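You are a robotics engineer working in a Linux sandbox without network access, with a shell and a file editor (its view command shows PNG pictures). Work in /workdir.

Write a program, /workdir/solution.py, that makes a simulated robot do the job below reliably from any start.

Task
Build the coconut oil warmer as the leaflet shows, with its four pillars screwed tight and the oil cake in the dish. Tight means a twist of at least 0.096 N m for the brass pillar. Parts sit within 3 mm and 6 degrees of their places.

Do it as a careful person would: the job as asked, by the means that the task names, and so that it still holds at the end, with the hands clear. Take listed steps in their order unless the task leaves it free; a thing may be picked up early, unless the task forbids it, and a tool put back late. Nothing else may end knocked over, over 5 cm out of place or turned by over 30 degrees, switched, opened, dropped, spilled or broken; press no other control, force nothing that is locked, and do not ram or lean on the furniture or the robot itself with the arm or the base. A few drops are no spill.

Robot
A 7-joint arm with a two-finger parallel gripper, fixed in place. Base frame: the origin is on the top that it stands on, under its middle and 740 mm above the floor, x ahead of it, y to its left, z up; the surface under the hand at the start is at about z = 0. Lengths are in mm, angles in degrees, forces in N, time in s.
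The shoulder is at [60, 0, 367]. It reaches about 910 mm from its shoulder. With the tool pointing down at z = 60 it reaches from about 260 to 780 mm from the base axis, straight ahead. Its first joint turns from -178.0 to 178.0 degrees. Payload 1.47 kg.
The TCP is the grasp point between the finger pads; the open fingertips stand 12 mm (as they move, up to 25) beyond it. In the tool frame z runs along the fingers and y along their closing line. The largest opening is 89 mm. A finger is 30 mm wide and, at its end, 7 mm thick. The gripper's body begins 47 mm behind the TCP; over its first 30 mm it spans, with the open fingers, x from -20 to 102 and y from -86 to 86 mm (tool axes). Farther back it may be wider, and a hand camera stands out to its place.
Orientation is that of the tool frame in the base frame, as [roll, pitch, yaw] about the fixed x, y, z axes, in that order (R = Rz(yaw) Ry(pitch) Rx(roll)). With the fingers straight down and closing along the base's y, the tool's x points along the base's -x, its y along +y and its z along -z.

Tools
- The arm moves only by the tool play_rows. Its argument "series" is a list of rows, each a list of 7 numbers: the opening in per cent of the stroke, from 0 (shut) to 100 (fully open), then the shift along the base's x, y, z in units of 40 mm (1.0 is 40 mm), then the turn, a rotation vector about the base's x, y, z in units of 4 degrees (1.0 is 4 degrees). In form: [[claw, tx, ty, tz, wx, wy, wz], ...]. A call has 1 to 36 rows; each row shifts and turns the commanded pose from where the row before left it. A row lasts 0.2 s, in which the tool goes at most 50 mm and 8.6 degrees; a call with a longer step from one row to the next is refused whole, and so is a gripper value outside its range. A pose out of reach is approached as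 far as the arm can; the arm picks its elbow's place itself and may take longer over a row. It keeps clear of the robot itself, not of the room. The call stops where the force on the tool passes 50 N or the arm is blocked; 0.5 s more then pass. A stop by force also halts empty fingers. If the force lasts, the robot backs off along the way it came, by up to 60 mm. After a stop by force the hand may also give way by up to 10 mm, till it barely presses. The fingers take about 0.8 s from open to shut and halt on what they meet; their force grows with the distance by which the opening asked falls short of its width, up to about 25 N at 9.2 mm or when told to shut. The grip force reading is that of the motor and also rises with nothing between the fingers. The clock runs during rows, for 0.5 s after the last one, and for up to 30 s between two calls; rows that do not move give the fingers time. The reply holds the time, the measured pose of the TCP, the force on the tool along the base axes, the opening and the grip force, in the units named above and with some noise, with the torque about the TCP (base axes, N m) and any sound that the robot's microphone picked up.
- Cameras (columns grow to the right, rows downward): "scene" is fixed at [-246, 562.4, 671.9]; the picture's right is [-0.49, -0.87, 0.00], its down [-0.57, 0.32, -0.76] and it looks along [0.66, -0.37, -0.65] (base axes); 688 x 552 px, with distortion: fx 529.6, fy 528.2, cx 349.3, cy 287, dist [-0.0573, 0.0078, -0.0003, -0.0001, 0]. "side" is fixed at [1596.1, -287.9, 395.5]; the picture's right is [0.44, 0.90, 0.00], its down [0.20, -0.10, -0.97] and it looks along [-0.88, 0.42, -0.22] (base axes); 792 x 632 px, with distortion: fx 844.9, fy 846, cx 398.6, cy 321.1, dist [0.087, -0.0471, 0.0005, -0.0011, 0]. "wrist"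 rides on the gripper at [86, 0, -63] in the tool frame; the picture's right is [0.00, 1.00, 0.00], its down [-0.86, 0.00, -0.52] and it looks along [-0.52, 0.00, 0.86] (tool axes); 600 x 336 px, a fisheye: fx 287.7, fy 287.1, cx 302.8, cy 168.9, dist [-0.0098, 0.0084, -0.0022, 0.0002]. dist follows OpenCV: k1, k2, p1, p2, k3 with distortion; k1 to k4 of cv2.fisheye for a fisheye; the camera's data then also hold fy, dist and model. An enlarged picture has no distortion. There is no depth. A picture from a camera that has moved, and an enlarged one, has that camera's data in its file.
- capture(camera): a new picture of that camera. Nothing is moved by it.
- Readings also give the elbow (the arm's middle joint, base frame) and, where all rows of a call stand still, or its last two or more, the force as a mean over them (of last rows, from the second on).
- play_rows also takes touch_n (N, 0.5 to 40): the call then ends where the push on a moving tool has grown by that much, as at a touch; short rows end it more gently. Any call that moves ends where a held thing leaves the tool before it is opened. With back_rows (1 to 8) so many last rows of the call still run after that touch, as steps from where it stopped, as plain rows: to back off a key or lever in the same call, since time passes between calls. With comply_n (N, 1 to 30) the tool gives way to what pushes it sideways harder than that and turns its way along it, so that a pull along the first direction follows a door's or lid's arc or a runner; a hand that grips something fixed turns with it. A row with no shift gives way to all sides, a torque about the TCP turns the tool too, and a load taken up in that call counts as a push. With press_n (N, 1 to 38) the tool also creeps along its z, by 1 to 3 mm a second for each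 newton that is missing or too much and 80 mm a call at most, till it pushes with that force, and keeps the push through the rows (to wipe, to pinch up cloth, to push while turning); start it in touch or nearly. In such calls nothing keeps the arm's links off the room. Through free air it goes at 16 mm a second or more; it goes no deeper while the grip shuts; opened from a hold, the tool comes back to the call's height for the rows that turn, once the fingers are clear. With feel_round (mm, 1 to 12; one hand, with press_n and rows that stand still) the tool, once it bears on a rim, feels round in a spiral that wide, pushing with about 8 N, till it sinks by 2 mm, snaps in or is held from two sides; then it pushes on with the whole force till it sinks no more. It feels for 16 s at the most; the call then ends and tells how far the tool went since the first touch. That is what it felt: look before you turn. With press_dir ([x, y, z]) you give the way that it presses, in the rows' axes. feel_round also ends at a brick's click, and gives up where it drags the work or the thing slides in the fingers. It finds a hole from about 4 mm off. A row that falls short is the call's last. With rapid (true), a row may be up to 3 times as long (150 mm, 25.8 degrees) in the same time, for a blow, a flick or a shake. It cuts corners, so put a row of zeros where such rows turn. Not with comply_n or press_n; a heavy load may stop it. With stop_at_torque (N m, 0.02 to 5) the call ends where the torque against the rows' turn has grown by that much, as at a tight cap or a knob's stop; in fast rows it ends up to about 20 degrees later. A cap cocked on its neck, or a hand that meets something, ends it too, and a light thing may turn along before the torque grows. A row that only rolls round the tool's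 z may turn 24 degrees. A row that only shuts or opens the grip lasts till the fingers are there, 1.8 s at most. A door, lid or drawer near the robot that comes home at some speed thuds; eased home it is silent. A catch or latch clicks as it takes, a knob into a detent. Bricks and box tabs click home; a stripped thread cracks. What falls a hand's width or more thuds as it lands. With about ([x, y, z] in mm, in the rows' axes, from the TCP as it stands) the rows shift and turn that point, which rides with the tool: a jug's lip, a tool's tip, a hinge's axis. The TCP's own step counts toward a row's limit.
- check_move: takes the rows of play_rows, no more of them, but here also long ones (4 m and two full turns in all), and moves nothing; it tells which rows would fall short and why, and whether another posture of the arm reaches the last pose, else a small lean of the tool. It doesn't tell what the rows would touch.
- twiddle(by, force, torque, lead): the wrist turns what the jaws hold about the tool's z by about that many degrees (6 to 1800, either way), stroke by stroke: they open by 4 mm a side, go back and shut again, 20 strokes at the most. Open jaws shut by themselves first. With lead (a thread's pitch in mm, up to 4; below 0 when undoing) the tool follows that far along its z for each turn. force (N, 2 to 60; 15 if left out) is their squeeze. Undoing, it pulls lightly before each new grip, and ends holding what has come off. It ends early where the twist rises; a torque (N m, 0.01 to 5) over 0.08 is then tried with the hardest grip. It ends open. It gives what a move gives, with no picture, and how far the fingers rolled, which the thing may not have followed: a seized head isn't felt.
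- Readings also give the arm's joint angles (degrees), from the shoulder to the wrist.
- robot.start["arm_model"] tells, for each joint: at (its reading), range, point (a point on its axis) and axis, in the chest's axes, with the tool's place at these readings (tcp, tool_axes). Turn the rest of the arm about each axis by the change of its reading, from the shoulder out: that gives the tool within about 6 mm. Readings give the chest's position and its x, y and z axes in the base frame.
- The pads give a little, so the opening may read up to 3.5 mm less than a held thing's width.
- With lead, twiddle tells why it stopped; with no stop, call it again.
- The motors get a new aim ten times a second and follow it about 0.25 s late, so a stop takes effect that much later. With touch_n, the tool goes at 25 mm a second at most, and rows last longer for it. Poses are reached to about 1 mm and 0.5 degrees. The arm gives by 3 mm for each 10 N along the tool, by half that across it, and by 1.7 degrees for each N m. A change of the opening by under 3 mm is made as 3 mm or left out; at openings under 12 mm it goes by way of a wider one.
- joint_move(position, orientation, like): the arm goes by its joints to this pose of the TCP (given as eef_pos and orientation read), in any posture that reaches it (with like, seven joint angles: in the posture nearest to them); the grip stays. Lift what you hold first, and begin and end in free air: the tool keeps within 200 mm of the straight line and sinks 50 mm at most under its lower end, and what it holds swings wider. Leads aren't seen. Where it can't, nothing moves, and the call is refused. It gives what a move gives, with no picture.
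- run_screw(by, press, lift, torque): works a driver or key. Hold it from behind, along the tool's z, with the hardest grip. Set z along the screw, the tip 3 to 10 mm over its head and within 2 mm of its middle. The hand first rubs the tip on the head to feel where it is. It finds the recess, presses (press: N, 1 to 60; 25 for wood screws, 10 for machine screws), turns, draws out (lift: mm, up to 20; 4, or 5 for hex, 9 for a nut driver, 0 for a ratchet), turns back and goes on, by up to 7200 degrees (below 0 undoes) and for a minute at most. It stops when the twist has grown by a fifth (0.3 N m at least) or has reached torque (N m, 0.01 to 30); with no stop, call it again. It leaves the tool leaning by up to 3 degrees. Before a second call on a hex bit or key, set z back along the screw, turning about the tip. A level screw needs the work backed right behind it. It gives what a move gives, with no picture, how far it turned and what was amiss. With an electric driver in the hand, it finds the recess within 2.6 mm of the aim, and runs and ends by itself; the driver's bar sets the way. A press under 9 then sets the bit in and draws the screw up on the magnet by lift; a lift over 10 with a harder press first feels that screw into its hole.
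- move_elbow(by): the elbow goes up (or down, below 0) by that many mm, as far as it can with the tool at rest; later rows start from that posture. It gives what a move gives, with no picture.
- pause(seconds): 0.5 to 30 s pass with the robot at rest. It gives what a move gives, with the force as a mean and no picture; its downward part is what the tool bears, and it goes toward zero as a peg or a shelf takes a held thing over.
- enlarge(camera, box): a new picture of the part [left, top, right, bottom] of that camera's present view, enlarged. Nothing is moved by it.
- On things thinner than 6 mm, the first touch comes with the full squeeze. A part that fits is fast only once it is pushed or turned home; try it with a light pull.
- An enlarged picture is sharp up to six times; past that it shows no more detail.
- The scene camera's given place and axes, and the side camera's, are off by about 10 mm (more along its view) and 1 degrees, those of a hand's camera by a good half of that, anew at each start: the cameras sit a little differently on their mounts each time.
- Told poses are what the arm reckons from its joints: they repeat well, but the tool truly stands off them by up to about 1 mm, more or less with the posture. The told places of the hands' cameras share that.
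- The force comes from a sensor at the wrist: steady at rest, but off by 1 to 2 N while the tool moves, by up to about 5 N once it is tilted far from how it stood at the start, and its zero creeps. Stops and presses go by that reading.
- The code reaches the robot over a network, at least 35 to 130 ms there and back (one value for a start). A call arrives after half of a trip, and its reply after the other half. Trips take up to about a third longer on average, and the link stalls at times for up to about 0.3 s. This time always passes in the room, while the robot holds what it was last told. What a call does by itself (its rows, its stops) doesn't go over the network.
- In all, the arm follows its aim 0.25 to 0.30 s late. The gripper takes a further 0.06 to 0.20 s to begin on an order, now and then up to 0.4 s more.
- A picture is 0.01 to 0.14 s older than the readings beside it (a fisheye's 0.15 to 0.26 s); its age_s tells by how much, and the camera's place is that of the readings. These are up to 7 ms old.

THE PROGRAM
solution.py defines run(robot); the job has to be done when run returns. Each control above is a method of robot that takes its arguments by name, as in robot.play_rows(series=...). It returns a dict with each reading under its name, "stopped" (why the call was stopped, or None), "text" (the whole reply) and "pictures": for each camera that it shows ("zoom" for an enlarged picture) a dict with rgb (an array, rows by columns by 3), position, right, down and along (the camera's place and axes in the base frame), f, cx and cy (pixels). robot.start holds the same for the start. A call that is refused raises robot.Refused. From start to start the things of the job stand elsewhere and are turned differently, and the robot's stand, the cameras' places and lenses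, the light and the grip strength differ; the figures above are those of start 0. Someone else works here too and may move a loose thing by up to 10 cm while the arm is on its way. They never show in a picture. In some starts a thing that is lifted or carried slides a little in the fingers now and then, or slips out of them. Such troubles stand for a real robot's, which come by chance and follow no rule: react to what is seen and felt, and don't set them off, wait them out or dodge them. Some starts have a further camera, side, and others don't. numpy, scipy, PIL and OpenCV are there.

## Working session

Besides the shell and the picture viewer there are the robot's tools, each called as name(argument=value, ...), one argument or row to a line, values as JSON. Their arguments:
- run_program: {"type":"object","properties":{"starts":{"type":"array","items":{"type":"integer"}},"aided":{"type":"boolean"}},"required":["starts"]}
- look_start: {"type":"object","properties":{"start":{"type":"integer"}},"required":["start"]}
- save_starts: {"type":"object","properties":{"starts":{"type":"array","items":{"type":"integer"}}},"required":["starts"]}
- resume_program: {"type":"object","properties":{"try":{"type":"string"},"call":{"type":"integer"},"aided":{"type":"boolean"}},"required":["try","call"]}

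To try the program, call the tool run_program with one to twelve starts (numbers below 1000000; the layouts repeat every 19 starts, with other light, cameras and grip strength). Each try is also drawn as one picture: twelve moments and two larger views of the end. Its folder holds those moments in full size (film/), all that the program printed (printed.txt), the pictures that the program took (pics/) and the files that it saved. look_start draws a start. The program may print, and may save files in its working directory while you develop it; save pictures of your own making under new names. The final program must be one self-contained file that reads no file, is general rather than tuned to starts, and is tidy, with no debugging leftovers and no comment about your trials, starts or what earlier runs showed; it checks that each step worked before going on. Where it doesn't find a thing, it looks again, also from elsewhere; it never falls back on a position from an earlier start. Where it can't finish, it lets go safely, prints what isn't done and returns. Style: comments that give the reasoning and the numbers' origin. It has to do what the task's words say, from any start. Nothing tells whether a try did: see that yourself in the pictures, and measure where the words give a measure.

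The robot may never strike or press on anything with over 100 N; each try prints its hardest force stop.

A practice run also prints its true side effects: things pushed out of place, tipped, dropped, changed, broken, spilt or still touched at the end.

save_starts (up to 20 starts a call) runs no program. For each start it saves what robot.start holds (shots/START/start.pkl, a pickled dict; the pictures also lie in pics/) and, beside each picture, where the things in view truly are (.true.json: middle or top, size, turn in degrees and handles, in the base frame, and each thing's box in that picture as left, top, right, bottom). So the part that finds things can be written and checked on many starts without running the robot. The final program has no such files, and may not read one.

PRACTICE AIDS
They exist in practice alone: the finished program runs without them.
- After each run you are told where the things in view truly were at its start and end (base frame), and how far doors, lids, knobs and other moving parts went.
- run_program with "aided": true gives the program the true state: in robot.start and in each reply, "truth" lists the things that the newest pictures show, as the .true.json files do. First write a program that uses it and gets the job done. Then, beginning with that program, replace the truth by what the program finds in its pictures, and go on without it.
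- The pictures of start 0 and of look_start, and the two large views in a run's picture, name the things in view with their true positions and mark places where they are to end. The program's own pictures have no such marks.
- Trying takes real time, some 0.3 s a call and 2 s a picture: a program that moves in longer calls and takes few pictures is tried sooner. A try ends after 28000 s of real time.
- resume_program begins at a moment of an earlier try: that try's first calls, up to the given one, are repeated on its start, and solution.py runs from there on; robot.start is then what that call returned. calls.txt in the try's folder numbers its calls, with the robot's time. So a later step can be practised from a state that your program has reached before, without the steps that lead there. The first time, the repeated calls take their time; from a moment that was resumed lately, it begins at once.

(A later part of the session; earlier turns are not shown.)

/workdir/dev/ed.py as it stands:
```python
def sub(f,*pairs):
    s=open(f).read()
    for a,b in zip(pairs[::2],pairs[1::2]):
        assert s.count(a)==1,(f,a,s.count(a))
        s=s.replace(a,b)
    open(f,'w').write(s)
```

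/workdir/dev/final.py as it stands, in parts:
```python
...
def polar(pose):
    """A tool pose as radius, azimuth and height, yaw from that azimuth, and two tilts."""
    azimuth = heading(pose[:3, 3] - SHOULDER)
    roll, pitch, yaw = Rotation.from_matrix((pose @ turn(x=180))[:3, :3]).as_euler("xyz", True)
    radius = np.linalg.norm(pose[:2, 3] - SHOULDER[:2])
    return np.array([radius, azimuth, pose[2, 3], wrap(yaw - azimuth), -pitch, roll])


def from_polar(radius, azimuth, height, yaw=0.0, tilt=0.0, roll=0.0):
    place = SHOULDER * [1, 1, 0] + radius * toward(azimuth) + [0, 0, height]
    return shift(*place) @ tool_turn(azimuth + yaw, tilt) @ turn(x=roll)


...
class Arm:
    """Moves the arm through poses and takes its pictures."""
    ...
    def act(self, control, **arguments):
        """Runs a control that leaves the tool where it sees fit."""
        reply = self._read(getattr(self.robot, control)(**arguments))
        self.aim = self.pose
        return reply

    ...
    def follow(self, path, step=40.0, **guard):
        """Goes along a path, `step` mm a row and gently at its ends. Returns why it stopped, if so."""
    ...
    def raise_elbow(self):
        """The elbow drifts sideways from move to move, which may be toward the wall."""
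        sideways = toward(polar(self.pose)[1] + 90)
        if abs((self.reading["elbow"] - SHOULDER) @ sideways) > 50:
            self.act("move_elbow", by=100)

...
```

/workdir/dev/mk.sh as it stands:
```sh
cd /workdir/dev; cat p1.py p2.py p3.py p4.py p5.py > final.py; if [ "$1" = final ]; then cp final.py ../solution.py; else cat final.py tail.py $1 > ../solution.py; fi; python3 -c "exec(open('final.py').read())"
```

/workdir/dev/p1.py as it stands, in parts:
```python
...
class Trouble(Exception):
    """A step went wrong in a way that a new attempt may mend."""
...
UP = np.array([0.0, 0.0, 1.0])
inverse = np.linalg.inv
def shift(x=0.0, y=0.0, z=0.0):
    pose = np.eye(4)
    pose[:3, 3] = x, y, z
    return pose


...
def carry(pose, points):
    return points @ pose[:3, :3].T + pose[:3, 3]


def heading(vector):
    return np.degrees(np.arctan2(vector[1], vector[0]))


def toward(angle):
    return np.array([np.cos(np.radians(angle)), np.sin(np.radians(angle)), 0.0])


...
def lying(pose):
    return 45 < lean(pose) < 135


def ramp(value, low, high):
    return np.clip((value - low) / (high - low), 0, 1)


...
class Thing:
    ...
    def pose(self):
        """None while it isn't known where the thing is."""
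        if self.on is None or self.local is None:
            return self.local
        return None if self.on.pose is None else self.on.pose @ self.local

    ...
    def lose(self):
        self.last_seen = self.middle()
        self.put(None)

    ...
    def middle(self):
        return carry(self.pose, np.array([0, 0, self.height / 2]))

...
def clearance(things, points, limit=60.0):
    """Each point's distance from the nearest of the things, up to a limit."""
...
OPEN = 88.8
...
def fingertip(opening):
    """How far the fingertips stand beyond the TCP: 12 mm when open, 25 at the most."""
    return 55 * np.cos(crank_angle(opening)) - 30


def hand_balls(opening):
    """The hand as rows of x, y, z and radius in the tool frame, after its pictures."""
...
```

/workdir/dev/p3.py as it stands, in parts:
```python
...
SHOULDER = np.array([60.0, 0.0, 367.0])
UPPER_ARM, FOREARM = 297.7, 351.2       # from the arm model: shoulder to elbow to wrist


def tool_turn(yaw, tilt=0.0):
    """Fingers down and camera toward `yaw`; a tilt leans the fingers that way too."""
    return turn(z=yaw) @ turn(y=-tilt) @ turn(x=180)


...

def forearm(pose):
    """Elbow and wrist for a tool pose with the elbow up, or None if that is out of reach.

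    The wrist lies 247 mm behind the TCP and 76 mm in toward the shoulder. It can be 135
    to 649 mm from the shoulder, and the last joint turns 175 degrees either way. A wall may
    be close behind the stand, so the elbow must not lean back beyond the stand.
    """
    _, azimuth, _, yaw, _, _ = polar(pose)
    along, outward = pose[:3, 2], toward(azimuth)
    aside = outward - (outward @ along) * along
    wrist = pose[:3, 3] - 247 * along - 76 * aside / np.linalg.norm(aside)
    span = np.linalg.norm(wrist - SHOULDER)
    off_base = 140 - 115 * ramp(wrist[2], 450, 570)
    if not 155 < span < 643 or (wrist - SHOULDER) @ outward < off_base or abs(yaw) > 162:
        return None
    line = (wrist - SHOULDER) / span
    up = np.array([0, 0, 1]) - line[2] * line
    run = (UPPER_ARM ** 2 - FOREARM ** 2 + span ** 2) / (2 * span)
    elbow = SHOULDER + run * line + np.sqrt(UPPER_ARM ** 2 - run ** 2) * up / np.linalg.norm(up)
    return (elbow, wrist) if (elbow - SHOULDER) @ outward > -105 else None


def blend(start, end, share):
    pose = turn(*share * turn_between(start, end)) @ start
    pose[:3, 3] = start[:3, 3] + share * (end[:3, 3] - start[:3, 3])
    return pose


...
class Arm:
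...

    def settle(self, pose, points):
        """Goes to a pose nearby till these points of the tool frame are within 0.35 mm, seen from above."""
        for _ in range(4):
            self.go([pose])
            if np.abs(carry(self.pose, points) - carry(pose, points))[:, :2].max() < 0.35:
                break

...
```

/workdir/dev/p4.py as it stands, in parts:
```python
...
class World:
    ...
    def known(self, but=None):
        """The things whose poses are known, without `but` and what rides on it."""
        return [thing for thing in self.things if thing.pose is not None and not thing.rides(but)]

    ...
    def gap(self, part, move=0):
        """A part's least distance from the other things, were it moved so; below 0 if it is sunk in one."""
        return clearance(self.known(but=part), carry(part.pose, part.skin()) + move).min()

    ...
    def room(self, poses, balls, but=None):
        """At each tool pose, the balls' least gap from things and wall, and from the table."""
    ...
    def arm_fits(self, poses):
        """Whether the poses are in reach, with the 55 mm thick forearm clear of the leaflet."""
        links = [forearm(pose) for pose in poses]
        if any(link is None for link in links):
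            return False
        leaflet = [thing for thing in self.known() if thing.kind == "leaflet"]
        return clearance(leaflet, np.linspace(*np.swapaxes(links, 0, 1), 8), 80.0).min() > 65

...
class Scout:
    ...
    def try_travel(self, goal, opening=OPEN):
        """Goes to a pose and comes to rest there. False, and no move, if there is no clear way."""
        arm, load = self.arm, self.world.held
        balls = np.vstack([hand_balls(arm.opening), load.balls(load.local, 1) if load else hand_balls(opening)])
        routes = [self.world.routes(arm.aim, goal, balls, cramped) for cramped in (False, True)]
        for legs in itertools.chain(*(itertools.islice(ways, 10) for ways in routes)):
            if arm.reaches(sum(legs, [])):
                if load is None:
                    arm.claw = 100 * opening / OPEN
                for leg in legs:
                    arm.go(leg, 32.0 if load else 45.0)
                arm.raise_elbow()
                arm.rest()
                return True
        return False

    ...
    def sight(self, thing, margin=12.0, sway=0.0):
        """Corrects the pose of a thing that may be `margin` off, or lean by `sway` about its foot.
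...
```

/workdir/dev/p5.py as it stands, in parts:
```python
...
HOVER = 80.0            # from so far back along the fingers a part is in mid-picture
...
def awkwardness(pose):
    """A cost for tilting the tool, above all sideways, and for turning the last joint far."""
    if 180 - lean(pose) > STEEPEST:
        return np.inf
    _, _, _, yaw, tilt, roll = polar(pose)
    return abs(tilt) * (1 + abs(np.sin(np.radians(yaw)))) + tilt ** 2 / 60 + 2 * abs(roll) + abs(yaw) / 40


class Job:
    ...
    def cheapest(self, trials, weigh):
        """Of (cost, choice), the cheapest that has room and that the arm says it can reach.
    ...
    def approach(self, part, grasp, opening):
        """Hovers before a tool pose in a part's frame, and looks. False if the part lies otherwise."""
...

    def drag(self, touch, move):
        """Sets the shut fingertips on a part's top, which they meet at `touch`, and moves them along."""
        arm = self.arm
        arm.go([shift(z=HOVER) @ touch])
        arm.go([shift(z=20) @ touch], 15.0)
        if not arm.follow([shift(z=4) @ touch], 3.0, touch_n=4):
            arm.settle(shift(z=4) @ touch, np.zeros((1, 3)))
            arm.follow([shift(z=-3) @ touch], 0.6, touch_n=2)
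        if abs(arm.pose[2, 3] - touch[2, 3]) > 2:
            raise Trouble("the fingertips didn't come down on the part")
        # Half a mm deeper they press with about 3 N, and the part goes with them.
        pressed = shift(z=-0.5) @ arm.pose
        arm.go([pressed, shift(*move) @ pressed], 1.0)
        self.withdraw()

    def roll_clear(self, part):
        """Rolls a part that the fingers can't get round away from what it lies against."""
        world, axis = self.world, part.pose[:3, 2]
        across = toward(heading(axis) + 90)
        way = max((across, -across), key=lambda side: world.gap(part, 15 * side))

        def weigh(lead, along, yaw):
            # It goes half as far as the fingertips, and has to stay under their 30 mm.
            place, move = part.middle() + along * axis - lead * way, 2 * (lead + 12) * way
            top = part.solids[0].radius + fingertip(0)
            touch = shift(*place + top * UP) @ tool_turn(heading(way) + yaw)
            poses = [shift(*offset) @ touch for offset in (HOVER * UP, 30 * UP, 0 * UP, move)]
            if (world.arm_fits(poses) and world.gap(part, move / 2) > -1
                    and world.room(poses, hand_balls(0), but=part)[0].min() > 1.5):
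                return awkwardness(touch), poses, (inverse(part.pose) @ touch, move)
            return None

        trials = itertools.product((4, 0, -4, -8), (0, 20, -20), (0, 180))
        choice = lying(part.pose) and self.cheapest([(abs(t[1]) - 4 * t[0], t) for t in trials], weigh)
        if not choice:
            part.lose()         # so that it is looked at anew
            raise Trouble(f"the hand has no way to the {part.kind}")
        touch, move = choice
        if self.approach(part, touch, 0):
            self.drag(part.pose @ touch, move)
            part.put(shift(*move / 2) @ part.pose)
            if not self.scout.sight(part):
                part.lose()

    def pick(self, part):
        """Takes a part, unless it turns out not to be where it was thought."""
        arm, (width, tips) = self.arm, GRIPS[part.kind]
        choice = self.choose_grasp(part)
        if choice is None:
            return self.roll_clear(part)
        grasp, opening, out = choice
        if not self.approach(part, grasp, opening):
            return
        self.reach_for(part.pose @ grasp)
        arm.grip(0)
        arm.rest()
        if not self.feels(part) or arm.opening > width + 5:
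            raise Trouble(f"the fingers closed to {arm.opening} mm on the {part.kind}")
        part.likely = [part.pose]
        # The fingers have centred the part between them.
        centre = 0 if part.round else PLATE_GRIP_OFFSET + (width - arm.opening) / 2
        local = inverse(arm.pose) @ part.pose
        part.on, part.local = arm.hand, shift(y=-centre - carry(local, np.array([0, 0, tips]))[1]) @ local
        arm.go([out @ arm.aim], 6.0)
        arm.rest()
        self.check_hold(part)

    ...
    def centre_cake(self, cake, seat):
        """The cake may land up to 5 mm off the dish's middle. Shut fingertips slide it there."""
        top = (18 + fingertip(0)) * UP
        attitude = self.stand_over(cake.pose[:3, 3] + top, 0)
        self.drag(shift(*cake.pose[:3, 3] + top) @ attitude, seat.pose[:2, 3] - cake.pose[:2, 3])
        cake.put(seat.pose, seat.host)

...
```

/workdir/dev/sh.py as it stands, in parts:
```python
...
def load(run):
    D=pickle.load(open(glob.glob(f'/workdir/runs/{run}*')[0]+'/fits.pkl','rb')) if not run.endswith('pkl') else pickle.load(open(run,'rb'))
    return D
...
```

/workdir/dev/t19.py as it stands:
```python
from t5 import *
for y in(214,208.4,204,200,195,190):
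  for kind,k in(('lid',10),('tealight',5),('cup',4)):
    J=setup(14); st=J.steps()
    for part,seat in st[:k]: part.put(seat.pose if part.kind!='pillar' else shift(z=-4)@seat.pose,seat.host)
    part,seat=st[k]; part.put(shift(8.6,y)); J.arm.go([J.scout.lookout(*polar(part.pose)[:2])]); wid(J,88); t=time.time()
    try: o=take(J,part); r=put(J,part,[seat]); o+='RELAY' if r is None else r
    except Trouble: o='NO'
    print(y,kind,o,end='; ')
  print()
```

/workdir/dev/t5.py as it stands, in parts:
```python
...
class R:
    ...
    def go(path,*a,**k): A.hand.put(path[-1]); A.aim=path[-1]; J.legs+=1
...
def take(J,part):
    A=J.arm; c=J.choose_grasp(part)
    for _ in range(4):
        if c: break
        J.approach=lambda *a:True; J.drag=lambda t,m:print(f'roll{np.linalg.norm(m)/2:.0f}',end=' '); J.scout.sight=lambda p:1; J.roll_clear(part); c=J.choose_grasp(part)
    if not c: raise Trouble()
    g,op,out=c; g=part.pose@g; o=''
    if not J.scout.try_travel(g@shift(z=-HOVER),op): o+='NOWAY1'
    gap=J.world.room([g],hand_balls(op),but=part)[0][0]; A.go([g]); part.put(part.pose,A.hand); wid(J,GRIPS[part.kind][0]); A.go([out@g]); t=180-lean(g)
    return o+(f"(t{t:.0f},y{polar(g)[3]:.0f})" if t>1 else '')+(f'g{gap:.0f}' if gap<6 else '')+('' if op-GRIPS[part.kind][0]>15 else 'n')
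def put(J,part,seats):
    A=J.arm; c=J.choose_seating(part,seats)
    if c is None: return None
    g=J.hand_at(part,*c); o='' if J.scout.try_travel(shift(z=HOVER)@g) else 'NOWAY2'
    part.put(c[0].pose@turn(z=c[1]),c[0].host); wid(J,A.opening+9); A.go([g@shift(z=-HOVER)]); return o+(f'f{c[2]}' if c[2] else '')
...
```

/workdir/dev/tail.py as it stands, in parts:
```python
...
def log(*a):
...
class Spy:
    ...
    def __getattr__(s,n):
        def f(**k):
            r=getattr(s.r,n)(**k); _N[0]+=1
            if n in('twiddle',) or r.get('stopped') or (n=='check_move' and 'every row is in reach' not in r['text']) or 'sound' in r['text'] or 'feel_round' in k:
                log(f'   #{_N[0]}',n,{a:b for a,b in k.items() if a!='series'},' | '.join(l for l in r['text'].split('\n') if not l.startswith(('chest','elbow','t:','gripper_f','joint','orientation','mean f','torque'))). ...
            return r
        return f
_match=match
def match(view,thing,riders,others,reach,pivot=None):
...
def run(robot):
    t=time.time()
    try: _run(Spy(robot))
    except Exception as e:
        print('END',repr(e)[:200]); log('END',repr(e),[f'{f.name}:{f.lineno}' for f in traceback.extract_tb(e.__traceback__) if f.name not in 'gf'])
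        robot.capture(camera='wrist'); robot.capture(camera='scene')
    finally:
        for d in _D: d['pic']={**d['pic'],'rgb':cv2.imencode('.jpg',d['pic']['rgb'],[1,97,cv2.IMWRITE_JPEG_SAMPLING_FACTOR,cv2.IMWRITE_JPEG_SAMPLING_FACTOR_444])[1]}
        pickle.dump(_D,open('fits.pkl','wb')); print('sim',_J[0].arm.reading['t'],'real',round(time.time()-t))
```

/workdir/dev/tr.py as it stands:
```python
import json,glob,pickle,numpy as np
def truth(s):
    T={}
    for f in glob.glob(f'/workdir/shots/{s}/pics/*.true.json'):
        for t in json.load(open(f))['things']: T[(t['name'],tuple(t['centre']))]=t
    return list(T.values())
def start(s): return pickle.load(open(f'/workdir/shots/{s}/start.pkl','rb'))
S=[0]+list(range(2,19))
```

```bash
cd /workdir/runs; grep -A90 DROP 023_start13/log.txt | grep -v " fit " | cut -c1-420 | head -30; grep prepare 023_start13/log.txt | cut -c1-400; echo; grep -A90 DROP 023_start18/log.txt | cut -c1-200 | head -50
```

```text
  81.5 DROP pillar way [511.06 389.89 113.  ]
  87.3 #66 try_travel TROUBLE the held thing left the tool
  91.7 #68 recover [589.  41. 325.   0.   5.  -0.] w0.0 g22.1 e-23 (3s)
  95.0 #88 spot_fallen pillar FOUND [457.28 463.77   9.  ] lean 90 (29s)
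  95.0 #89 choose_grasp pillar [604.  47.  35.  69. -15.  10.] open 26 theta 75 out [ 0.  0. 45.] (13s)
 129.1 #105 pick pillar [603.  47.  80.  69. -15.  10.] w18.0 g27.8 e-14 (35s)
 129.1 #105 choose_seating pillar NONE (0s)
 129.1 #105 choose_seating pillar NONE (0s)
 129.1 #106 choose_seating pillar [ 484.   27.   34. -152.  -15.    2.] fall 0 RELAY (1s)
 147.2    #118 play_rows {'touch_n': 4} eef_pos: [491.5, 219.9, 35.0] | wrist_force: [-0.3, -0.5, 0.2] | width: 18.0 | stopped in row 4: TOUCH
 148.6 #118 lower pillar True off [ 0.39 -0.05  0.39] lean 89.8 F [-0.3, -0.5, 0.2] (10s)
 154.2 #123 choose_grasp pillar [472.  27.  33.  39.  44. -14.] open 34 theta 45 out [ 0.  0. 45.] (1s)
 159.0    #126 play_rows {} eef_pos: [442.7, 189.4, 124.8] | wrist_force: [-0.1, -0.3, -0.3] | width: 34.0 | the forearm leant on something, up to 205 N | hardest press of base, trunk or arm so far: 203 N | stops so far: 1 | stopped in row 16: the arm was blocked (forearm on something outside); the commanded pose is now the measured one
 164.3 #126 try_travel TROUBLE a move was stopped: stopped in row 16: the arm was blocked (forearm on something outside);
 165.9    #128 play_rows {} eef_pos: [432.8, 190.7, 136.8] | wrist_force: [0.0, -0.2, -0.3] | width: 34.0 | the forearm leant on something, up to 50 N | hardest press of base, trunk or arm so far: 203 N | stops so far: 2 | stopped in row 4: the arm was blocked (forearm on something outside); the commanded pose is now the measured one
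 172.9 #134 recover [480.  27. 400.  -0.  23.   0.] w88.8 g0.0 e20 (9s)
 172.9 #135 choose_grasp pillar [472.  27.  33.  39.  44. -14.] open 34 theta 45 out [ 0.  0. 45.] (1s)
 190.3 #148 pick pillar [474.  26.  78.  39.  44. -14.] w18.0 g28.1 e39 (19s)
 190.3 #149 choose_seating pillar [478.  54.  55.   2. -42.   1.] fall 0  (0s)
 190.3    #150 check_move {} would fall short: row 27, 28, 29, 30, 31, 32, 33 (row 27: joint 6 at its end (1 is at the shoulder); short by 6.0 mm and 2.0 degrees; another posture of the arm reaches the last pose)
 190.3    #151 check_move {} would fall short: row 15, 16, 17, 18 (row 15: joint 6 at its end (1 is at the shoulder); short by 5.0 mm and 2.0 degrees; another posture of the arm reaches the last pose)
 190.3    #152 check_move {} would fall short: row 15, 16, 17, 18 (row 15: joint 6 at its end (1 is at the shoulder); short by 13.0 mm and 5.0 degrees; another posture of the arm reaches the last pose)
 190.3    #153 check_move {} would fall short: row 30, 31, 32, 33, 34, 35 (row 30: joint 6 at its end (1 is at the shoulder); short by 6.0 mm and 2.0 degrees; another posture of the arm reaches the last pose)
 190.3    #154 check_move {} would fall short: row 16, 17, 18, 19 (row 16: joint 6 at its end (1 is at the shoulder); short by 12.0 mm and 5.0 degrees; another posture of the arm reaches the last pose)
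 190.3    #155 check_move {} would fall short: row 16, 17, 18, 19 (row 16: joint 6 at its end (1 is at the shoulder); short by 5.0 mm and 2.0 degrees; another posture of the arm reaches the last pose)
 190.3    #156 check_move {} would fall short: row 15, 16, 17, 18 (row 15: joint 6 at its end (1 is at the shoulder); short by 13.0 mm and 5.0 degrees; another posture of the arm reaches the last pose)
 190.3    #157 check_move {} would fall short: row 17, 18, 19 (row 17: joint 6 at its end (1 is at the shoulder); short by 13.0 mm and 5.0 degrees; another posture of the arm reaches the last pose)
 190.3    #158 check_move {} would fall short: row 16, 17, 18, 19 (row 16: joint 6 at its end (1 is at the shoulder); short by 13.0 mm and 5.0 degrees; another posture of the arm reaches the last pose)
 190.3    #159 check_move {} would fall short: row 17, 18, 19, 20 (row 17: joint 6 at its end (1 is at the shoulder); short by 6.0 mm and 2.0 degrees; another posture of the arm reaches the last pose)
 190.3    #160 check_move {} would fall short: row 27, 28, 29, 30, 31, 32, 33 (row 27: joint 6 at its end (1 is at the shoulder); short by 6.0 mm and 2.0 degrees; another posture of the arm reaches the last pose)
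  53.6 #45 prepare {'slate': (376, 355, 96), 'plate': (189, 197, 80), 'rack': (655, 320, 176), 'cup': (157, 317, 0), 'chimney': (276, 544, 0), 'dish': (573, 200, 0), 'lid': (-4, 331, 0), 'tealight': (175, 393, 0), 'cake': (785, 236, 0), 'leaflet': (396, 62, 173)} (87s)

  83.7 DROP pillar way [592.77 289.44 125.8 ]
  89.5 #66 try_travel TROUBLE the held thing left the tool
  91.2 #67 recover [607.  29. 259.  10.  10.  -0.] w0.0 g18.1 e-25 (1s)
  94.6    #75 fit pillar 0.71 d [-1.8   0.07  0.  ] rot [0.   0.   1.56] at [577.6 200.7   9. ] lean 90
  94.6    #76 fit pillar 0.79 d [ -0.75 -10.88   0.  ] rot [ 0.   -0.   -3.24] at [578.6 278.6   9. ] lean 90
  94.6    #79 fit pillar 0.60 d [20.18 -8.41  4.98] rot [ -9.67 -16.09  -0.  ] at [579.7 200.5  11.8] lean 92
  94.6 #80 spot_fallen pillar FOUND [578.   234.13   9.  ] lean 90 (17s)
  94.6 #80 choose_grasp pillar NONE (21s)
 122.8    #85 fit pillar 0.95 d [0.06 0.59 0.  ] rot [-0.    0.    0.14] at [578.7 279.2   9. ] lean 90
 122.8    #86 fit pillar 0.72 d [ 0.34 11.6   0.  ] rot [-0.    0.    0.22] at [577.7 201.2   9. ] lean 90
 130.6    #93 play_rows {'touch_n': 2} eef_pos: [586.6, 234.9, 41.7] | wrist_force: [0.6, -0.3, 0.6] | width: 0.0 | stopped in row 11: TOUCH
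 140.4 #97 drag [583.  24. 121. 155.   0.  -0.] w0.0 g17.4 e-43 (17s)
 140.4    #98 fit pillar 0.97 d [-4.8   0.34  0.  ] rot [-0.    0.   -0.01] at [577.9 279.5   9. ] lean 90
 140.4 #98 pick pillar [583.  24. 121. 156.   0.   0.] w0.0 g17.4 e-43 (60s)
 140.4 #98 choose_grasp pillar NONE (18s)
 159.9    #103 fit pillar 0.93 d [ 0.21 -0.29  0.  ] rot [-0.    0.   -0.01] at [578.1 279.2   9. ] lean 90
 159.9    #104 fit pillar 0.82 d [ 0.43 10.85  0.  ] rot [-0.   -0.    0.15] at [577.3 201.4   9. ] lean 90
 166.8    #110 play_rows {'touch_n': 2} eef_pos: [586.5, 235.2, 42.1] | wrist_force: [0.4, 0.1, 1.0] | width: 0.0 | stopped in row 11: TOUCH
 176.7 #114 drag [582.  24. 121. 156.  -0.   0.] w0.0 g17.7 e-46 (14s)
 176.7    #115 fit pillar 0.98 d [-2.22  0.16  0.  ] rot [ 0.  0. -0.] at [579.9 279.3   9. ] lean 90
 176.7 #115 pick pillar [582.  24. 121. 156.  -0.   0.] w0.0 g17.7 e-46 (50s)
 176.7 #115 choose_grasp pillar NONE (18s)
 196.7    #120 fit pillar 0.85 d [0.26 0.29 0.  ] rot [-0.    0.    0.02] at [580.1 279.6   9. ] lean 90
 196.7    #121 fit pillar 0.66 d [ 0.63 11.06  0.  ] rot [-0.    0.    1.64] at [579.4 201.4   9. ] lean 90
 202.9    #126 play_rows {'touch_n': 2} eef_pos: [588.0, 236.0, 41.9] | wrist_force: [0.6, 0.0, 0.7] | width: 0.0 | stopped in row 11: TOUCH
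 212.7 #130 drag [585.  24. 121. 156.  -0.   0.] w0.0 g16.9 e-48 (15s)
 212.7    #131 fit pillar 0.95 d [-0.71 -0.15  0.  ] rot [-0.    0.   -0.03] at [583.4 279.4   9. ] lean 90
 212.7 #131 pick pillar [585.  24. 121. 156.  -0.   0.] w0.0 g16.9 e-48 (51s)
 212.7 #131 choose_grasp pillar NONE (19s)
 233.5    #136 fit pillar 0.92 d [ 0.1  -0.12  0.  ] rot [0.   0.   0.01] at [583.5 279.3   9. ] lean 90
 233.5    #137 fit pillar 0.77 d [ 0.2  10.93  0.  ] rot [ 0.    0.   -0.03] at [582.5 201.4   9. ] lean 90
 239.5    #142 play_rows {'touch_n': 2} eef_pos: [587.3, 235.8, 41.9] | wrist_force: [0.2, 0.0, 0.4] | width: 0.0 | stopped in row 11: TOUCH
 250.9 #146 drag [592.  23. 121. 156.   0.   0.] w0.0 g16.7 e-51 (17s)
 250.9    #147 fit pillar 0.95 d [-1.24 -0.    0.  ] rot [-0.    0.   -0.02] at [590.3 279.2   9. ] lean 90
 250.9 #147 pick pillar [592.  23. 121. 156.   0.   0.] w0.0 g16.7 e-51 (55s)
 250.9 #147 choose_grasp pillar NONE (18s)
 250.9 #147 pick TROUBLE the hand has no way to the pillar
 280.1    #153 fit slate 0.80 d [ 0.22 -0.67  0.  ] rot [0.   0.   0.03] at [464.4 280.4   0. ] 
 280.1    #154 fit rack 0.80 d [-0.05  0.08  0.  ] rot [ 0.    0.   -0.02] at [690.5 283.3   0. ] 
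 280.1    #155 fit cup 0.99 d [ 0.19 -0.7   0.  ] rot [0. 0. 0.] at [456.3 148.6   0. ] 
 280.1 #155 recover [548.  23. 401.   0.  31.   0.] w88.8 g0.1 e12 (24s)
 282.9    #163 fit pillar 0.78 d [ 2.74 -0.89  0.  ] rot [ 0.   -0.   -3.33] at [590.6 278.3   9. ] lean 90
 282.9    #164 fit pillar 0.63 d [1.7  2.06 0.  ] rot [-0.   -0.    1.62] at [589.6 200.3   9. ] lean 90
 282.9    #165 fit pillar 0.82 d [17.3  -0.93  4.76] rot [-1.46 -9.05  0.  ] at [590.7 277.8  14.6] lean 99
 282.9    #166 fit pillar 0.62 d [11.57 10.98  0.  ] rot [0. 0. 0.] at [625.3 289.7 111. ] lean 180
 282.9 #168 spot_fallen pillar FOUND [589.9  233.77   9.  ] lean 90 (14s)
 282.9 #168 choose_grasp pillar NONE (17s)
 282.9 #168 pick TROUBLE the hand has no way to the pillar
 305.6 #169 recover [543.  24. 400.  -0.  31.   0.] w88.8 g0.0 e14 (11s)
 307.5    #177 fit pillar 0.83 d [2.68 0.26 0.  ] rot [-0.    0.   -3.35] at [590.7 278.5   9. ] lean 90
```

View /workdir/runs/023_start13/film.png

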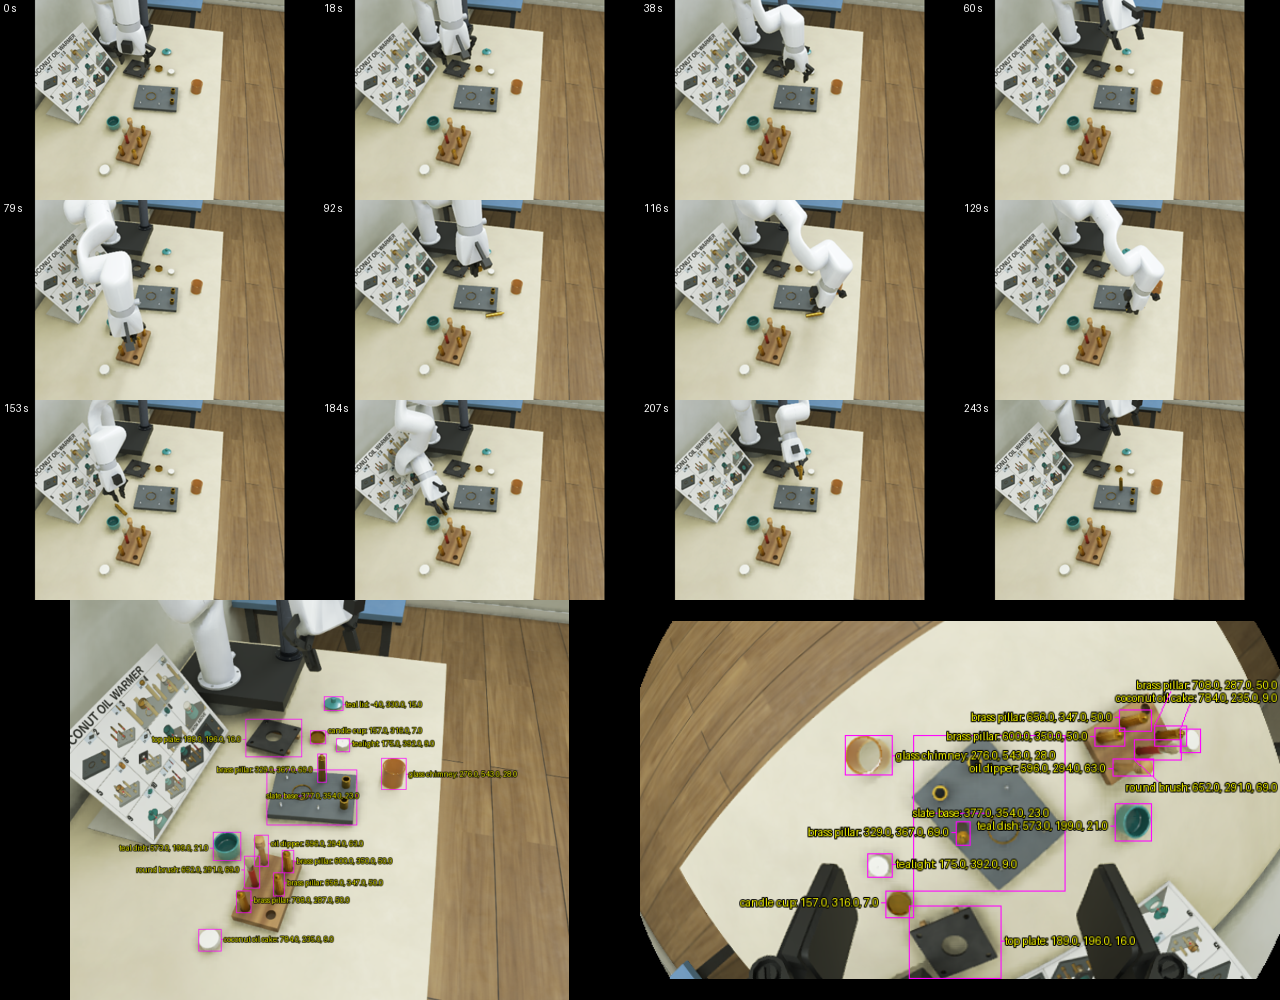

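```bash
cd /workdir/dev; python3 - <<'E'
from tr import *
m=start(13)['arm_model']; 
for j in (m['joints'] if 'joints' in m else m): print(j)
E
grep -A190 DROP ../runs/023_start13/log.txt | grep -v " fit \|check_move" | cut -c1-200 | tail -12; sed -n '122,128p' ../runs/023_start13/calls.txt
cat > x.py <<'E'
def run(robot):
    st=pickle.loads(__import__('base64').b64decode(__ST__)); r0=robot.start; robot.start=st; a=Arm(robot); a.act('pause',seconds=.5); a.claw=100*34/OPEN
    def show(t): p=polar(a.pose); print(t,p.round().astype(int),'side %.0f'%np.degrees(np.arcsin(a.pose[:3,2]@toward(p[1]+90))),'elbow',a.reading['elbow'],np.round(a.reading['joint angles']).astype(int))
    show('0'); A=polar(a.pose); B=polar(from_polar(472,27,33,39,44,-14)@shift(z=-80))
    for raise_ in (0,1):
        for step in np.linspace(A,B,9)[1:]:
            s=a.follow([from_polar(*step)]); show(s or '')
            if a.reading['elbow'][1]<-120: break
            if raise_: a.raise_elbow(); show('   raised')
        for step in np.linspace(polar(a.pose),A,4)[1:]: a.follow([from_polar(*step)]); a.raise_elbow()
        show('back')
E
python3 - <<'E'
import pickle,base64
st=pickle.load(open('/workdir/runs/023_start13/states.pkl','rb'))[0]['start']
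s=open('x.py').read().replace('__ST__',repr(base64.b64encode(pickle.dumps(st)))); open('x.py','w').write(s)
E
sh mk.sh x.py
```

```text
at
range
point
axis
slides
tcp
tool_axes
 190.3 #169 advance TROUBLE there is no clear way for the arm
 195.5 #171 recover [474.  26. 103.  39.  44. -14.] w18.0 g27.9 e38 (4s)
 195.5 #172 choose_seating pillar [478.  54.  55.   2. -42.   1.] fall 0  (0s)
 195.5 #192 try_travel NO WAY [474.  26. 103.  39.  44. -14.] [478.  54. 135.   2. -42.   1.] (12s)
 195.5 #192 advance TROUBLE there is no clear way for the arm
 200.6 #194 recover [474.  26. 128.  39.  44. -14.] w18.0 g27.5 e32 (4s)
 200.6 #198 choose_seating pillar [433.  55.  55. 161. -42.   1.] fall 0  (3s)
 217.5    #212 play_rows {'touch_n': 4} eef_pos: [311.3, 354.1, 57.2] | wrist_force: [-0.2, -0.5, -0.1] | width: 18.0 | hardest press of base, trunk or arm so far: 203 N | stops so far: 2 | stopped in
 219.6 #212 lower pillar True off [0.19 0.39 1.19] lean 0.2 F [-0.2, -0.5, -0.1] (13s)
 233.2 #226 spot_fallen pillar FOUND [328.69 367.76  68.5 ] lean 0 (2s)
 235.7 #231 advance pillar DONE off [-0.34 -0.71  0.  ] (14s)
 242.2 #239 advance pillar DONE off [-0.37 -0.8   0.  ] (5s)
122 154.2 s pause
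123 154.9 s check_move
124 155.0 s check_move
125 159.0 s play_rows
126 164.3 s play_rows
127 165.9 s pause
128 167.1 s play_rows
```

resume_program(
  try="023_start13",
  call=122,
)

```text
start 13: the program ran to its end; ended at 213 s after 26 calls; force stops 0; side effects: none; picture: runs/024_start13/film.png
truly, at the start (base frame, mm): slate base middle [376.0, 354.0, 23.0], turned 96.0 degrees; candle cup middle [157.0, 316.0, 7.0], turned -70.0 degrees; tealight middle [175.0, 392.0, 9.0], turned 58.0 degrees; glass chimney middle [276.0, 543.0, 28.0], turned 1.0 degrees; top plate middle [189.0, 196.0, 16.0], turned 170.0 degrees; teal dish middle [573.0, 199.0, 21.0], turned -127.0 degrees; coconut oil cake middle [784.0, 235.0, 9.0], turned -111.0 degrees; teal lid middle [-4.0, 330.0, 15.0], turned -153.0 degrees; round brush middle [652.0, 291.0, 69.0], turned 176.0 degrees; oil dipper middle [596.0, 294.0, 63.0], turned 176.0 degrees; brass pillar middle [712.0, 343.0, 50.0], turned 176.0 degrees; brass pillar middle [656.0, 347.0, 50.0], turned 176.0 degrees; brass pillar middle [600.0, 350.0, 50.0], turned 176.0 degrees; brass pillar middle [708.0, 287.0, 50.0], turned 176.0 degrees; parts block middle [654.0, 319.0, 11.0], turned 176.0 degrees; leaflet middle [383.0, -42.0, 133.0], turned 174.0 degrees
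truly, at the end (base frame, mm): slate base middle [376.0, 354.0, 23.0], turned 96.0 degrees; candle cup middle [157.0, 316.0, 7.0], turned -70.0 degrees; tealight middle [175.0, 392.0, 9.0], turned 58.0 degrees; glass chimney middle [276.0, 543.0, 28.0], turned 1.0 degrees; top plate middle [189.0, 196.0, 16.0], turned 170.0 degrees; teal dish middle [573.0, 199.0, 21.0], turned -127.0 degrees; coconut oil cake middle [784.0, 235.0, 9.0], turned -111.0 degrees; teal lid middle [-4.0, 330.0, 15.0], turned -153.0 degrees; round brush middle [652.0, 291.0, 69.0], turned 176.0 degrees; oil dipper middle [596.0, 294.0, 63.0], turned 176.0 degrees; brass pillar middle [480.0, 196.0, 9.0], turned 146.0 degrees; brass pillar middle [656.0, 347.0, 50.0], turned 176.0 degrees; brass pillar middle [600.0, 350.0, 50.0], turned 176.0 degrees; brass pillar middle [708.0, 287.0, 50.0], turned 176.0 degrees; parts block middle [654.0, 319.0, 11.0], turned 176.0 degrees; leaflet middle [382.0, -46.0, 133.0], turned 175.0 degrees
20 -13 134  27  23 103]
 [ 452   26  106 -103    0   -1] side 0 elbow [184.9, 93.0, 620.0] [ 42  22 -16 131  12  30  94]
 [447  26 104 -79   7  -3] side -8 elbow [181.1, 102.0, 619.1] [ 46  22 -17 132  -2  30  85]
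 [441  25 100 -55  15  -6] side -15 elbow [169.0, 107.8, 622.0] [ 52  22 -22 136 -20  23  80]
 [435  25  98 -30  22  -8] side -18 elbow [153.0, 121.9, 621.9] [ 65  22 -38 143 -48   8  84]
 [430  25  94  -7  29 -10] side -13 elbow [97.0, 244.9, 531.9] [ 93  52 -71 148 -57 -33  87]
 [424  25  92  18  37 -12] side -1 elbow [120.0, 283.9, 432.9] [ 88  73 -68 153 -37 -69  60]
 [419  24  88  42  44 -14] side 15 elbow [212.1, 252.0, 409.8] [ 68  76 -58 147 -35 -92  31]
back [ 463   26  112 -150  -15    2] side 5 elbow [184.9, 66.0, 629.0] [ 28  18   1 140  31   8 122]
 [ 458   26  109 -127   -8    0] side 6 elbow [191.9, 66.2, 626.1] [ 27  20  -2 135  18  22 110]
   raised [ 458   26  109 -127   -8    0] side 6 elbow [191.9, 66.2, 626.1] [ 27  20  -2 135  18  22 110]
 [ 452   26  106 -103    0   -2] side 0 elbow [194.9, 73.9, 622.0] [ 30  21  -4 131   3  30 100]
   raised [ 452   26  106 -103    0   -2] side 0 elbow [194.9, 73.9, 622.0] [ 30  21  -4 131   3  30 100]
 [447  26 103 -78   7  -4] side -8 elbow [192.1, 81.9, 621.1] [ 34  21  -6 131 -11  30  91]
   raised [447  26 103 -78   7  -4] side -8 elbow [192.1, 81.9, 621.1] [ 34  21  -6 131 -11  30  91]
 [440  25 100 -55  15  -6] side -15 elbow [182.1, 88.1, 624.2] [ 40  20 -11 136 -30  25  87]
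   raised [440  25 100 -55  15  -6] side -15 elbow [182.1, 88.1, 624.2] [ 40  20 -11 136 -30  25  87]
 [435  25  97 -30  22  -8] side -18 elbow [173.0, 91.0, 626.7] [ 46  20 -20 141 -62  14  94]
   raised [435  25  97 -30  22  -8] side -18 elbow [173.0, 91.0, 626.7] [ 46  20 -20 141 -62  14  94]
 [430  25  94  -7  29 -10] side -13 elbow [179.1, 94.0, 622.9] [  46   21  -22  137 -125    8  135]
   raised [430  25  94  -7  29 -10] side -13 elbow [179.1, 94.0, 622.9] [  46   21  -22  137 -125    8  135]
 [424  25  92  17  37 -12] side -1 elbow [193.9, 47.0, 629.1] [  16   18    7  142 -174   19  158]
   raised [424  25  92  17  37 -12] side -1 elbow [193.9, 47.0, 629.1] [  16   18    7  142 -174   19  158]
stopped in row 6: the arm was blocked (forearm on something outside); the commanded pose is now the measured one [425  26  90  35  41 -15] side 9 elbow [237.9, -129.0, 567.9] [ -47   41   57  143 -172   22  107]
back [ 463   26  113 -150  -15    2] side 5 elbow [202.1, 23.9, 627.0] [  2  19  21 142  -3   7 148]
```

```bash
cd /workdir/dev; cat > e.py <<'E'
from ed import sub
s=open('p3.py').read()
a=s.index('def forearm(pose):'); b=s.index('def blend(')
s=s[:a]+'''def posture(pose):
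    """Elbow, wrist and the wrist's bend for a tool pose with the elbow up; None if out of reach.

    The wrist lies 247 mm behind the TCP and 76 mm in toward the shoulder. It can be 135
    to 649 mm from the shoulder and bend in by 97 degrees, and the last joint turns 175
    degrees either way. A wall may be close behind the stand, so the elbow must stay over that.
    """
    _, azimuth, _, yaw, _, _ = polar(pose)
    along, outward = pose[:3, 2], toward(azimuth)
    aside = outward - (outward @ along) * along
    wrist = pose[:3, 3] - 247 * along - 76 * aside / np.linalg.norm(aside)
    span = np.linalg.norm(wrist - SHOULDER)
    off_base = 140 - 115 * ramp(wrist[2], 450, 570)
    if not 155 < span < 643 or (wrist - SHOULDER) @ outward < off_base or abs(yaw) > 162:
        return None
    line = (wrist - SHOULDER) / span
    up = UP - line[2] * line
    run = (UPPER_ARM ** 2 - FOREARM ** 2 + span ** 2) / (2 * span)
    elbow = SHOULDER + run * line + np.sqrt(UPPER_ARM ** 2 - run ** 2) * up / np.linalg.norm(up)
    pitches = [heading([-link[2], link @ outward]) for link in (wrist - elbow, along)]
    bend = pitches[0] - FOREARM_CRANK - pitches[1]
    # To lean the tool sideways from a straight wrist, the forearm rolls over and flings the elbow out.
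    if bend > 95 or abs(sideways_lean(pose)) > 4 + 0.7 * abs(bend) or (elbow - SHOULDER) @ outward < -105:
        return None
    return elbow, wrist, bend


def sideways_lean(pose):
    return np.degrees(np.arcsin(pose[:3, 2] @ toward(polar(pose)[1] + 90)))


'''+s[b:]
open('p3.py','w').write(s)
sub('p3.py','''from the arm model: shoulder to elbow to wrist
''','''from the arm model: shoulder to elbow to wrist
FOREARM_CRANK = 12.7                    # and the angle of the forearm's roll axis to that line
''','''    def settle(self''','''    def cruise(self, path, step):
        """Goes along a path through free air, in short pieces where the elbow is apt to drift."""
        postures = [posture(pose) for pose in path]
        steady = (all(links and abs(links[2]) > 20 for links in postures)
                  and max(abs(sideways_lean(pose)) for pose in path) < 6)
        turned = np.cumsum([np.linalg.norm(np.delete(polar(b) - polar(a), [0, 1, 2]))
                            for a, b in zip([self.aim] + path, path)])
        for piece in np.unique(turned // (360 if steady else 25)):
            self.go([pose for pose, angle in zip(path, turned) if angle // (360 if steady else 25) == piece], step)
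            self.raise_elbow()

    def settle(self''')
s=open('p3.py').read()
a=s.index('        postures = [posture'); b=s.index('    def settle(self')
s=s[:a]+'''        def steady(pose):
            links = posture(pose)
            return links and abs(links[2]) > 20 and abs(sideways_lean(pose)) < 6

        # It drifts when the tool is turned or tilted, as the joints share that motion among them.
        turned = np.abs(polar(path[-1]) - polar(self.aim))[3:].sum()
        pieces = 1 if all(map(steady, path)) else min(int(turned / 25) + 1, len(path))
        for piece in np.array_split(path, pieces):
            self.go(list(piece), step)
            self.raise_elbow()

'''+s[b:]
open('p3.py','w').write(s)
sub('p4.py','''        links = [forearm(pose) for pose in poses]
        if any(link is None for link in links):
            return False
''','''        postures = [posture(pose) for pose in poses]
        if not all(postures):
            return False
        elbows, wrists, _ = zip(*postures)
''','np.linspace(*np.swapaxes(links, 0, 1), 8)','np.linspace(elbows, wrists, 8)',
'''                    arm.go(leg, 32.0 if load else 45.0)
                arm.raise_elbow()
''','''                    arm.cruise(leg, 32.0 if load else 45.0)
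''')
s=open('p5.py').read()
a=s.index('    def roll_clear(self'); b=s.index('    def pick(self')
s=s[:a]+'''    def drag_clear(self, part):
        """Rolls or slides a part on its side, which the fingers can't get round, toward the open."""
        world, axis, skin = self.world, part.pose[:3, 2], carry(part.pose, part.skin())

        def weigh(angle, lead, along, yaw):
            # Rolling, it goes half as far as the fingertips, and has to stay under their 30 mm.
            way, rolls = toward(heading(axis) + angle), angle % 180 > 0
            gain = (lead + 12 if rolls else 40) * way
            place = part.middle() + along * axis - lead * way + (part.solids[0].radius + fingertip(0)) * UP
            touch, move = shift(*place) @ tool_turn(heading(way) + yaw), gain * (1 + rolls)
            poses = [shift(*offset) @ touch for offset in (HOVER * UP, 30 * UP, 0 * UP, move)]
            if (world.arm_fits(poses) and min(world.gap(part, gain / 2), world.gap(part, gain)) > -1.5
                    and world.room(poses, hand_balls(0), but=part)[0].min() > 1.5):
                crowding = 60 - clearance(world.known(but=part), skin + gain).mean()
                return 5 * crowding + awkwardness(touch), poses, (inverse(part.pose) @ touch, move, gain)
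            return None

        trials = itertools.product(range(0, 360, 90), (4, 0, -4, -8), (0, 20, -20), (0, 180))
        choice = lying(part.pose) and self.cheapest([(abs(trial[2]) / 4, trial) for trial in trials], weigh)
        if not choice:
            part.lose()         # so that it is looked at anew
            raise Trouble(f"the hand has no way to the {part.kind}")
        touch, move, gain = choice
        if self.approach(part, touch, 0):
            self.drag(part.pose @ touch, move, 6)
            part.put(shift(*gain) @ part.pose)
            if not self.scout.sight(part):
                part.lose()

'''+s[b:]
open('p5.py','w').write(s)
sub('p5.py','self.roll_clear(part)','self.drag_clear(part)','def drag(self, touch, move):','def drag(self, touch, move, force):',
'''        # Half a mm deeper they press with about 3 N, and the part goes with them.
        pressed = shift(z=-0.5) @ arm.pose''','''        # They press with 1 N or so by now, and the arm gives by 0.3 mm for each further newton.
        pressed = shift(z=-0.3 * (force - 1)) @ arm.pose''','cake.pose[:2, 3])\n        cake.put','cake.pose[:2, 3], 2.7)\n        cake.put')
sub('t5.py',"J.drag=lambda t,m:print(f'roll{np.linalg.norm(m)/2:.0f}',end=' ')","J.drag=lambda t,m,f:print(f'roll{np.linalg.norm(m):.0f}',end=' ')",'J.roll_clear','J.drag_clear')
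sub('tail.py','''            r=getattr(s.r,n)(**k); _N[0]+=1
''','''            r=getattr(s.r,n)(**k); _N[0]+=1
            if 'elbow' in r and _J[0] and _J[0].scout.calibrated:
                e=np.array(r['elbow'])-SHOULDER; off=e@toward(heading(r['eef_pos']-SHOULDER)+90); L=_J[0].world['leaflet'].pose; _E[0]=max(_E[0],abs(off)); _E[2]+=n=='move_elbow'
                if L is not None: _E[1]=min(_E[1],290-(e+SHOULDER-L[:3,3])@toward(heading(L[:,0])+90))
                if abs(off)>80: log(f'   #{_N[0]} ELBOW',n,round(off),np.round(r['joint angles']),np.round(r['eef_pos']))
''','_N=[0]\n','_N=[0]; _E=[0,999,0]\n',"'real',round(time.time()-t))","'real',round(time.time()-t),'elbow',np.round(_E))")
E
python3 e.py; sh mk.sh; export OMP_NUM_THREADS=1 OPENBLAS_NUM_THREADS=1; (python3 t5.py 0 2 3 4 5 6 7 8 9 > mc0.txt) &  python3 t5.py 10 11 12 13 14 15 16 17 18; wait; cat mc0.txt; python3 t19.py | head -3
```

```text
10: pil(t15,y-20) pil pil pil(t10,y4) cup teaf2 chi pla dis cakf19 lid dip bru 95 10s
11: pil(t15,y-17) pil pil pil(t10,y-3) cup teaf2 chi pla dis cakf19 lid dip bru 96 11s
12: pil(t20,y-12) pil(t5,y47) pil pil(t20,y2) cup teaf2 chi pla dis(t30,y4) cakf19 lid dip bru(t5,y1) 91 11s
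13: pil(t5,y-2) pil pil pil cup teaf2 chi pla dis cak(t15,y1)f20 lid dip bru 94 11s
14: pil(t5,y9) pil pil pil cup teaf2 chi pla dis cakf19 lid dip bru 89 11s
15: pil(t15,y8) pil(t5,y47) pil pil(t15,y2) cup teaf2 chi pla dis(t10,y1) cakf19 lid dip bru 91 11s
16: pil(t5,y17) pil pil pil(t5,y2) cup teaf2 chi pla dis(t5,y4) cakf19 lid(t20,y10) dip bru 91 12s
17: pil pil pil pil cup teaf2 chi pla(t25,y-33) dis cak(t20,y-2)f20 lid dip bru 86 9s
18: pil(t10,y21) pil pil pil(t10,y-5) cup teaf2 chi pla dis(t40,y5) cakf19 lid dip bru 95 11s
0: pil pil pil pil cup teaf2 chi(t40,y-0) pla dis(t5,y1) cakf19 lid(t20,y0) dip bru 92 10s
2: pil(t5,y-1) pil pil pil cup teaf2 chi pla(t15,y-6) dis(t30,y2) cakf19 lid dip bru 91 11s
3: pil pil pil pil cup teaf2 chi pla dis cak(t25,y-3)f20 lid(t20,y1) dip bru 96 10s
4: pil(t10,y161) pil(t5,y23) pil pil cup teaf2 chi(t10,y0) pla dis cakf19 lid dip bru 107 11s
5: pil pil pil pil cup tea(t30,y1)f4 chi pla(t25,y5) dis(t20,y2) cakf19 lid dip bru 98 12s
6: pil pil pil pil cup tea(t15,y4)f4 chi(t35,y-0) pla dis(t25,y-2) cak(t10,y-0)f20 lid(t20,y-2) dip bru 90 12s
7: pil(t10,y-8) pil pil pil(t5,y-33) cup teaf2 chi(t10,y-1) pla dis(t20,y-6) cakf19 lid dip bru 89 13s
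8: pil(t10,y17) pil pil pil(t10,y1) cup tea(t10,y4)f4 chi pla dis cakf19 lid dip bru 95 12s
9: pil pil pil pil cup teaf2 chi pla(t5,y22) dis cakf19 lid dip bru 90 11s
214 lid (t40,y-13)g5; 214 tealight (t35,y-13)f6; 214 cup (t30,y-13)g4RELAY; 
208.4 lid (t45,y-13)g5; 208.4 tealight (t40,y-13)RELAY; 208.4 cup (t35,y-14)g4RELAY; 
204 lid NO; 204 tealight (t40,y-14)g5RELAY; 204 cup (t40,y-14)g5RELAY; 
```

```bash
cd /workdir/dev; python3 - <<'E'
from ed import sub
sub('tail.py',"_E=[0,999,0]","_E=[0,999,0,0]","_E[2]+=n=='move_elbow'","_E[2]+=n=='move_elbow'; _E[3]=max(_E[3],abs(r['joint angles'][4]))","if abs(off)>80:","if abs(off)>80 or abs(r['joint angles'][4])>45:")
E
sh mk.sh
```

```text
(no output)
```

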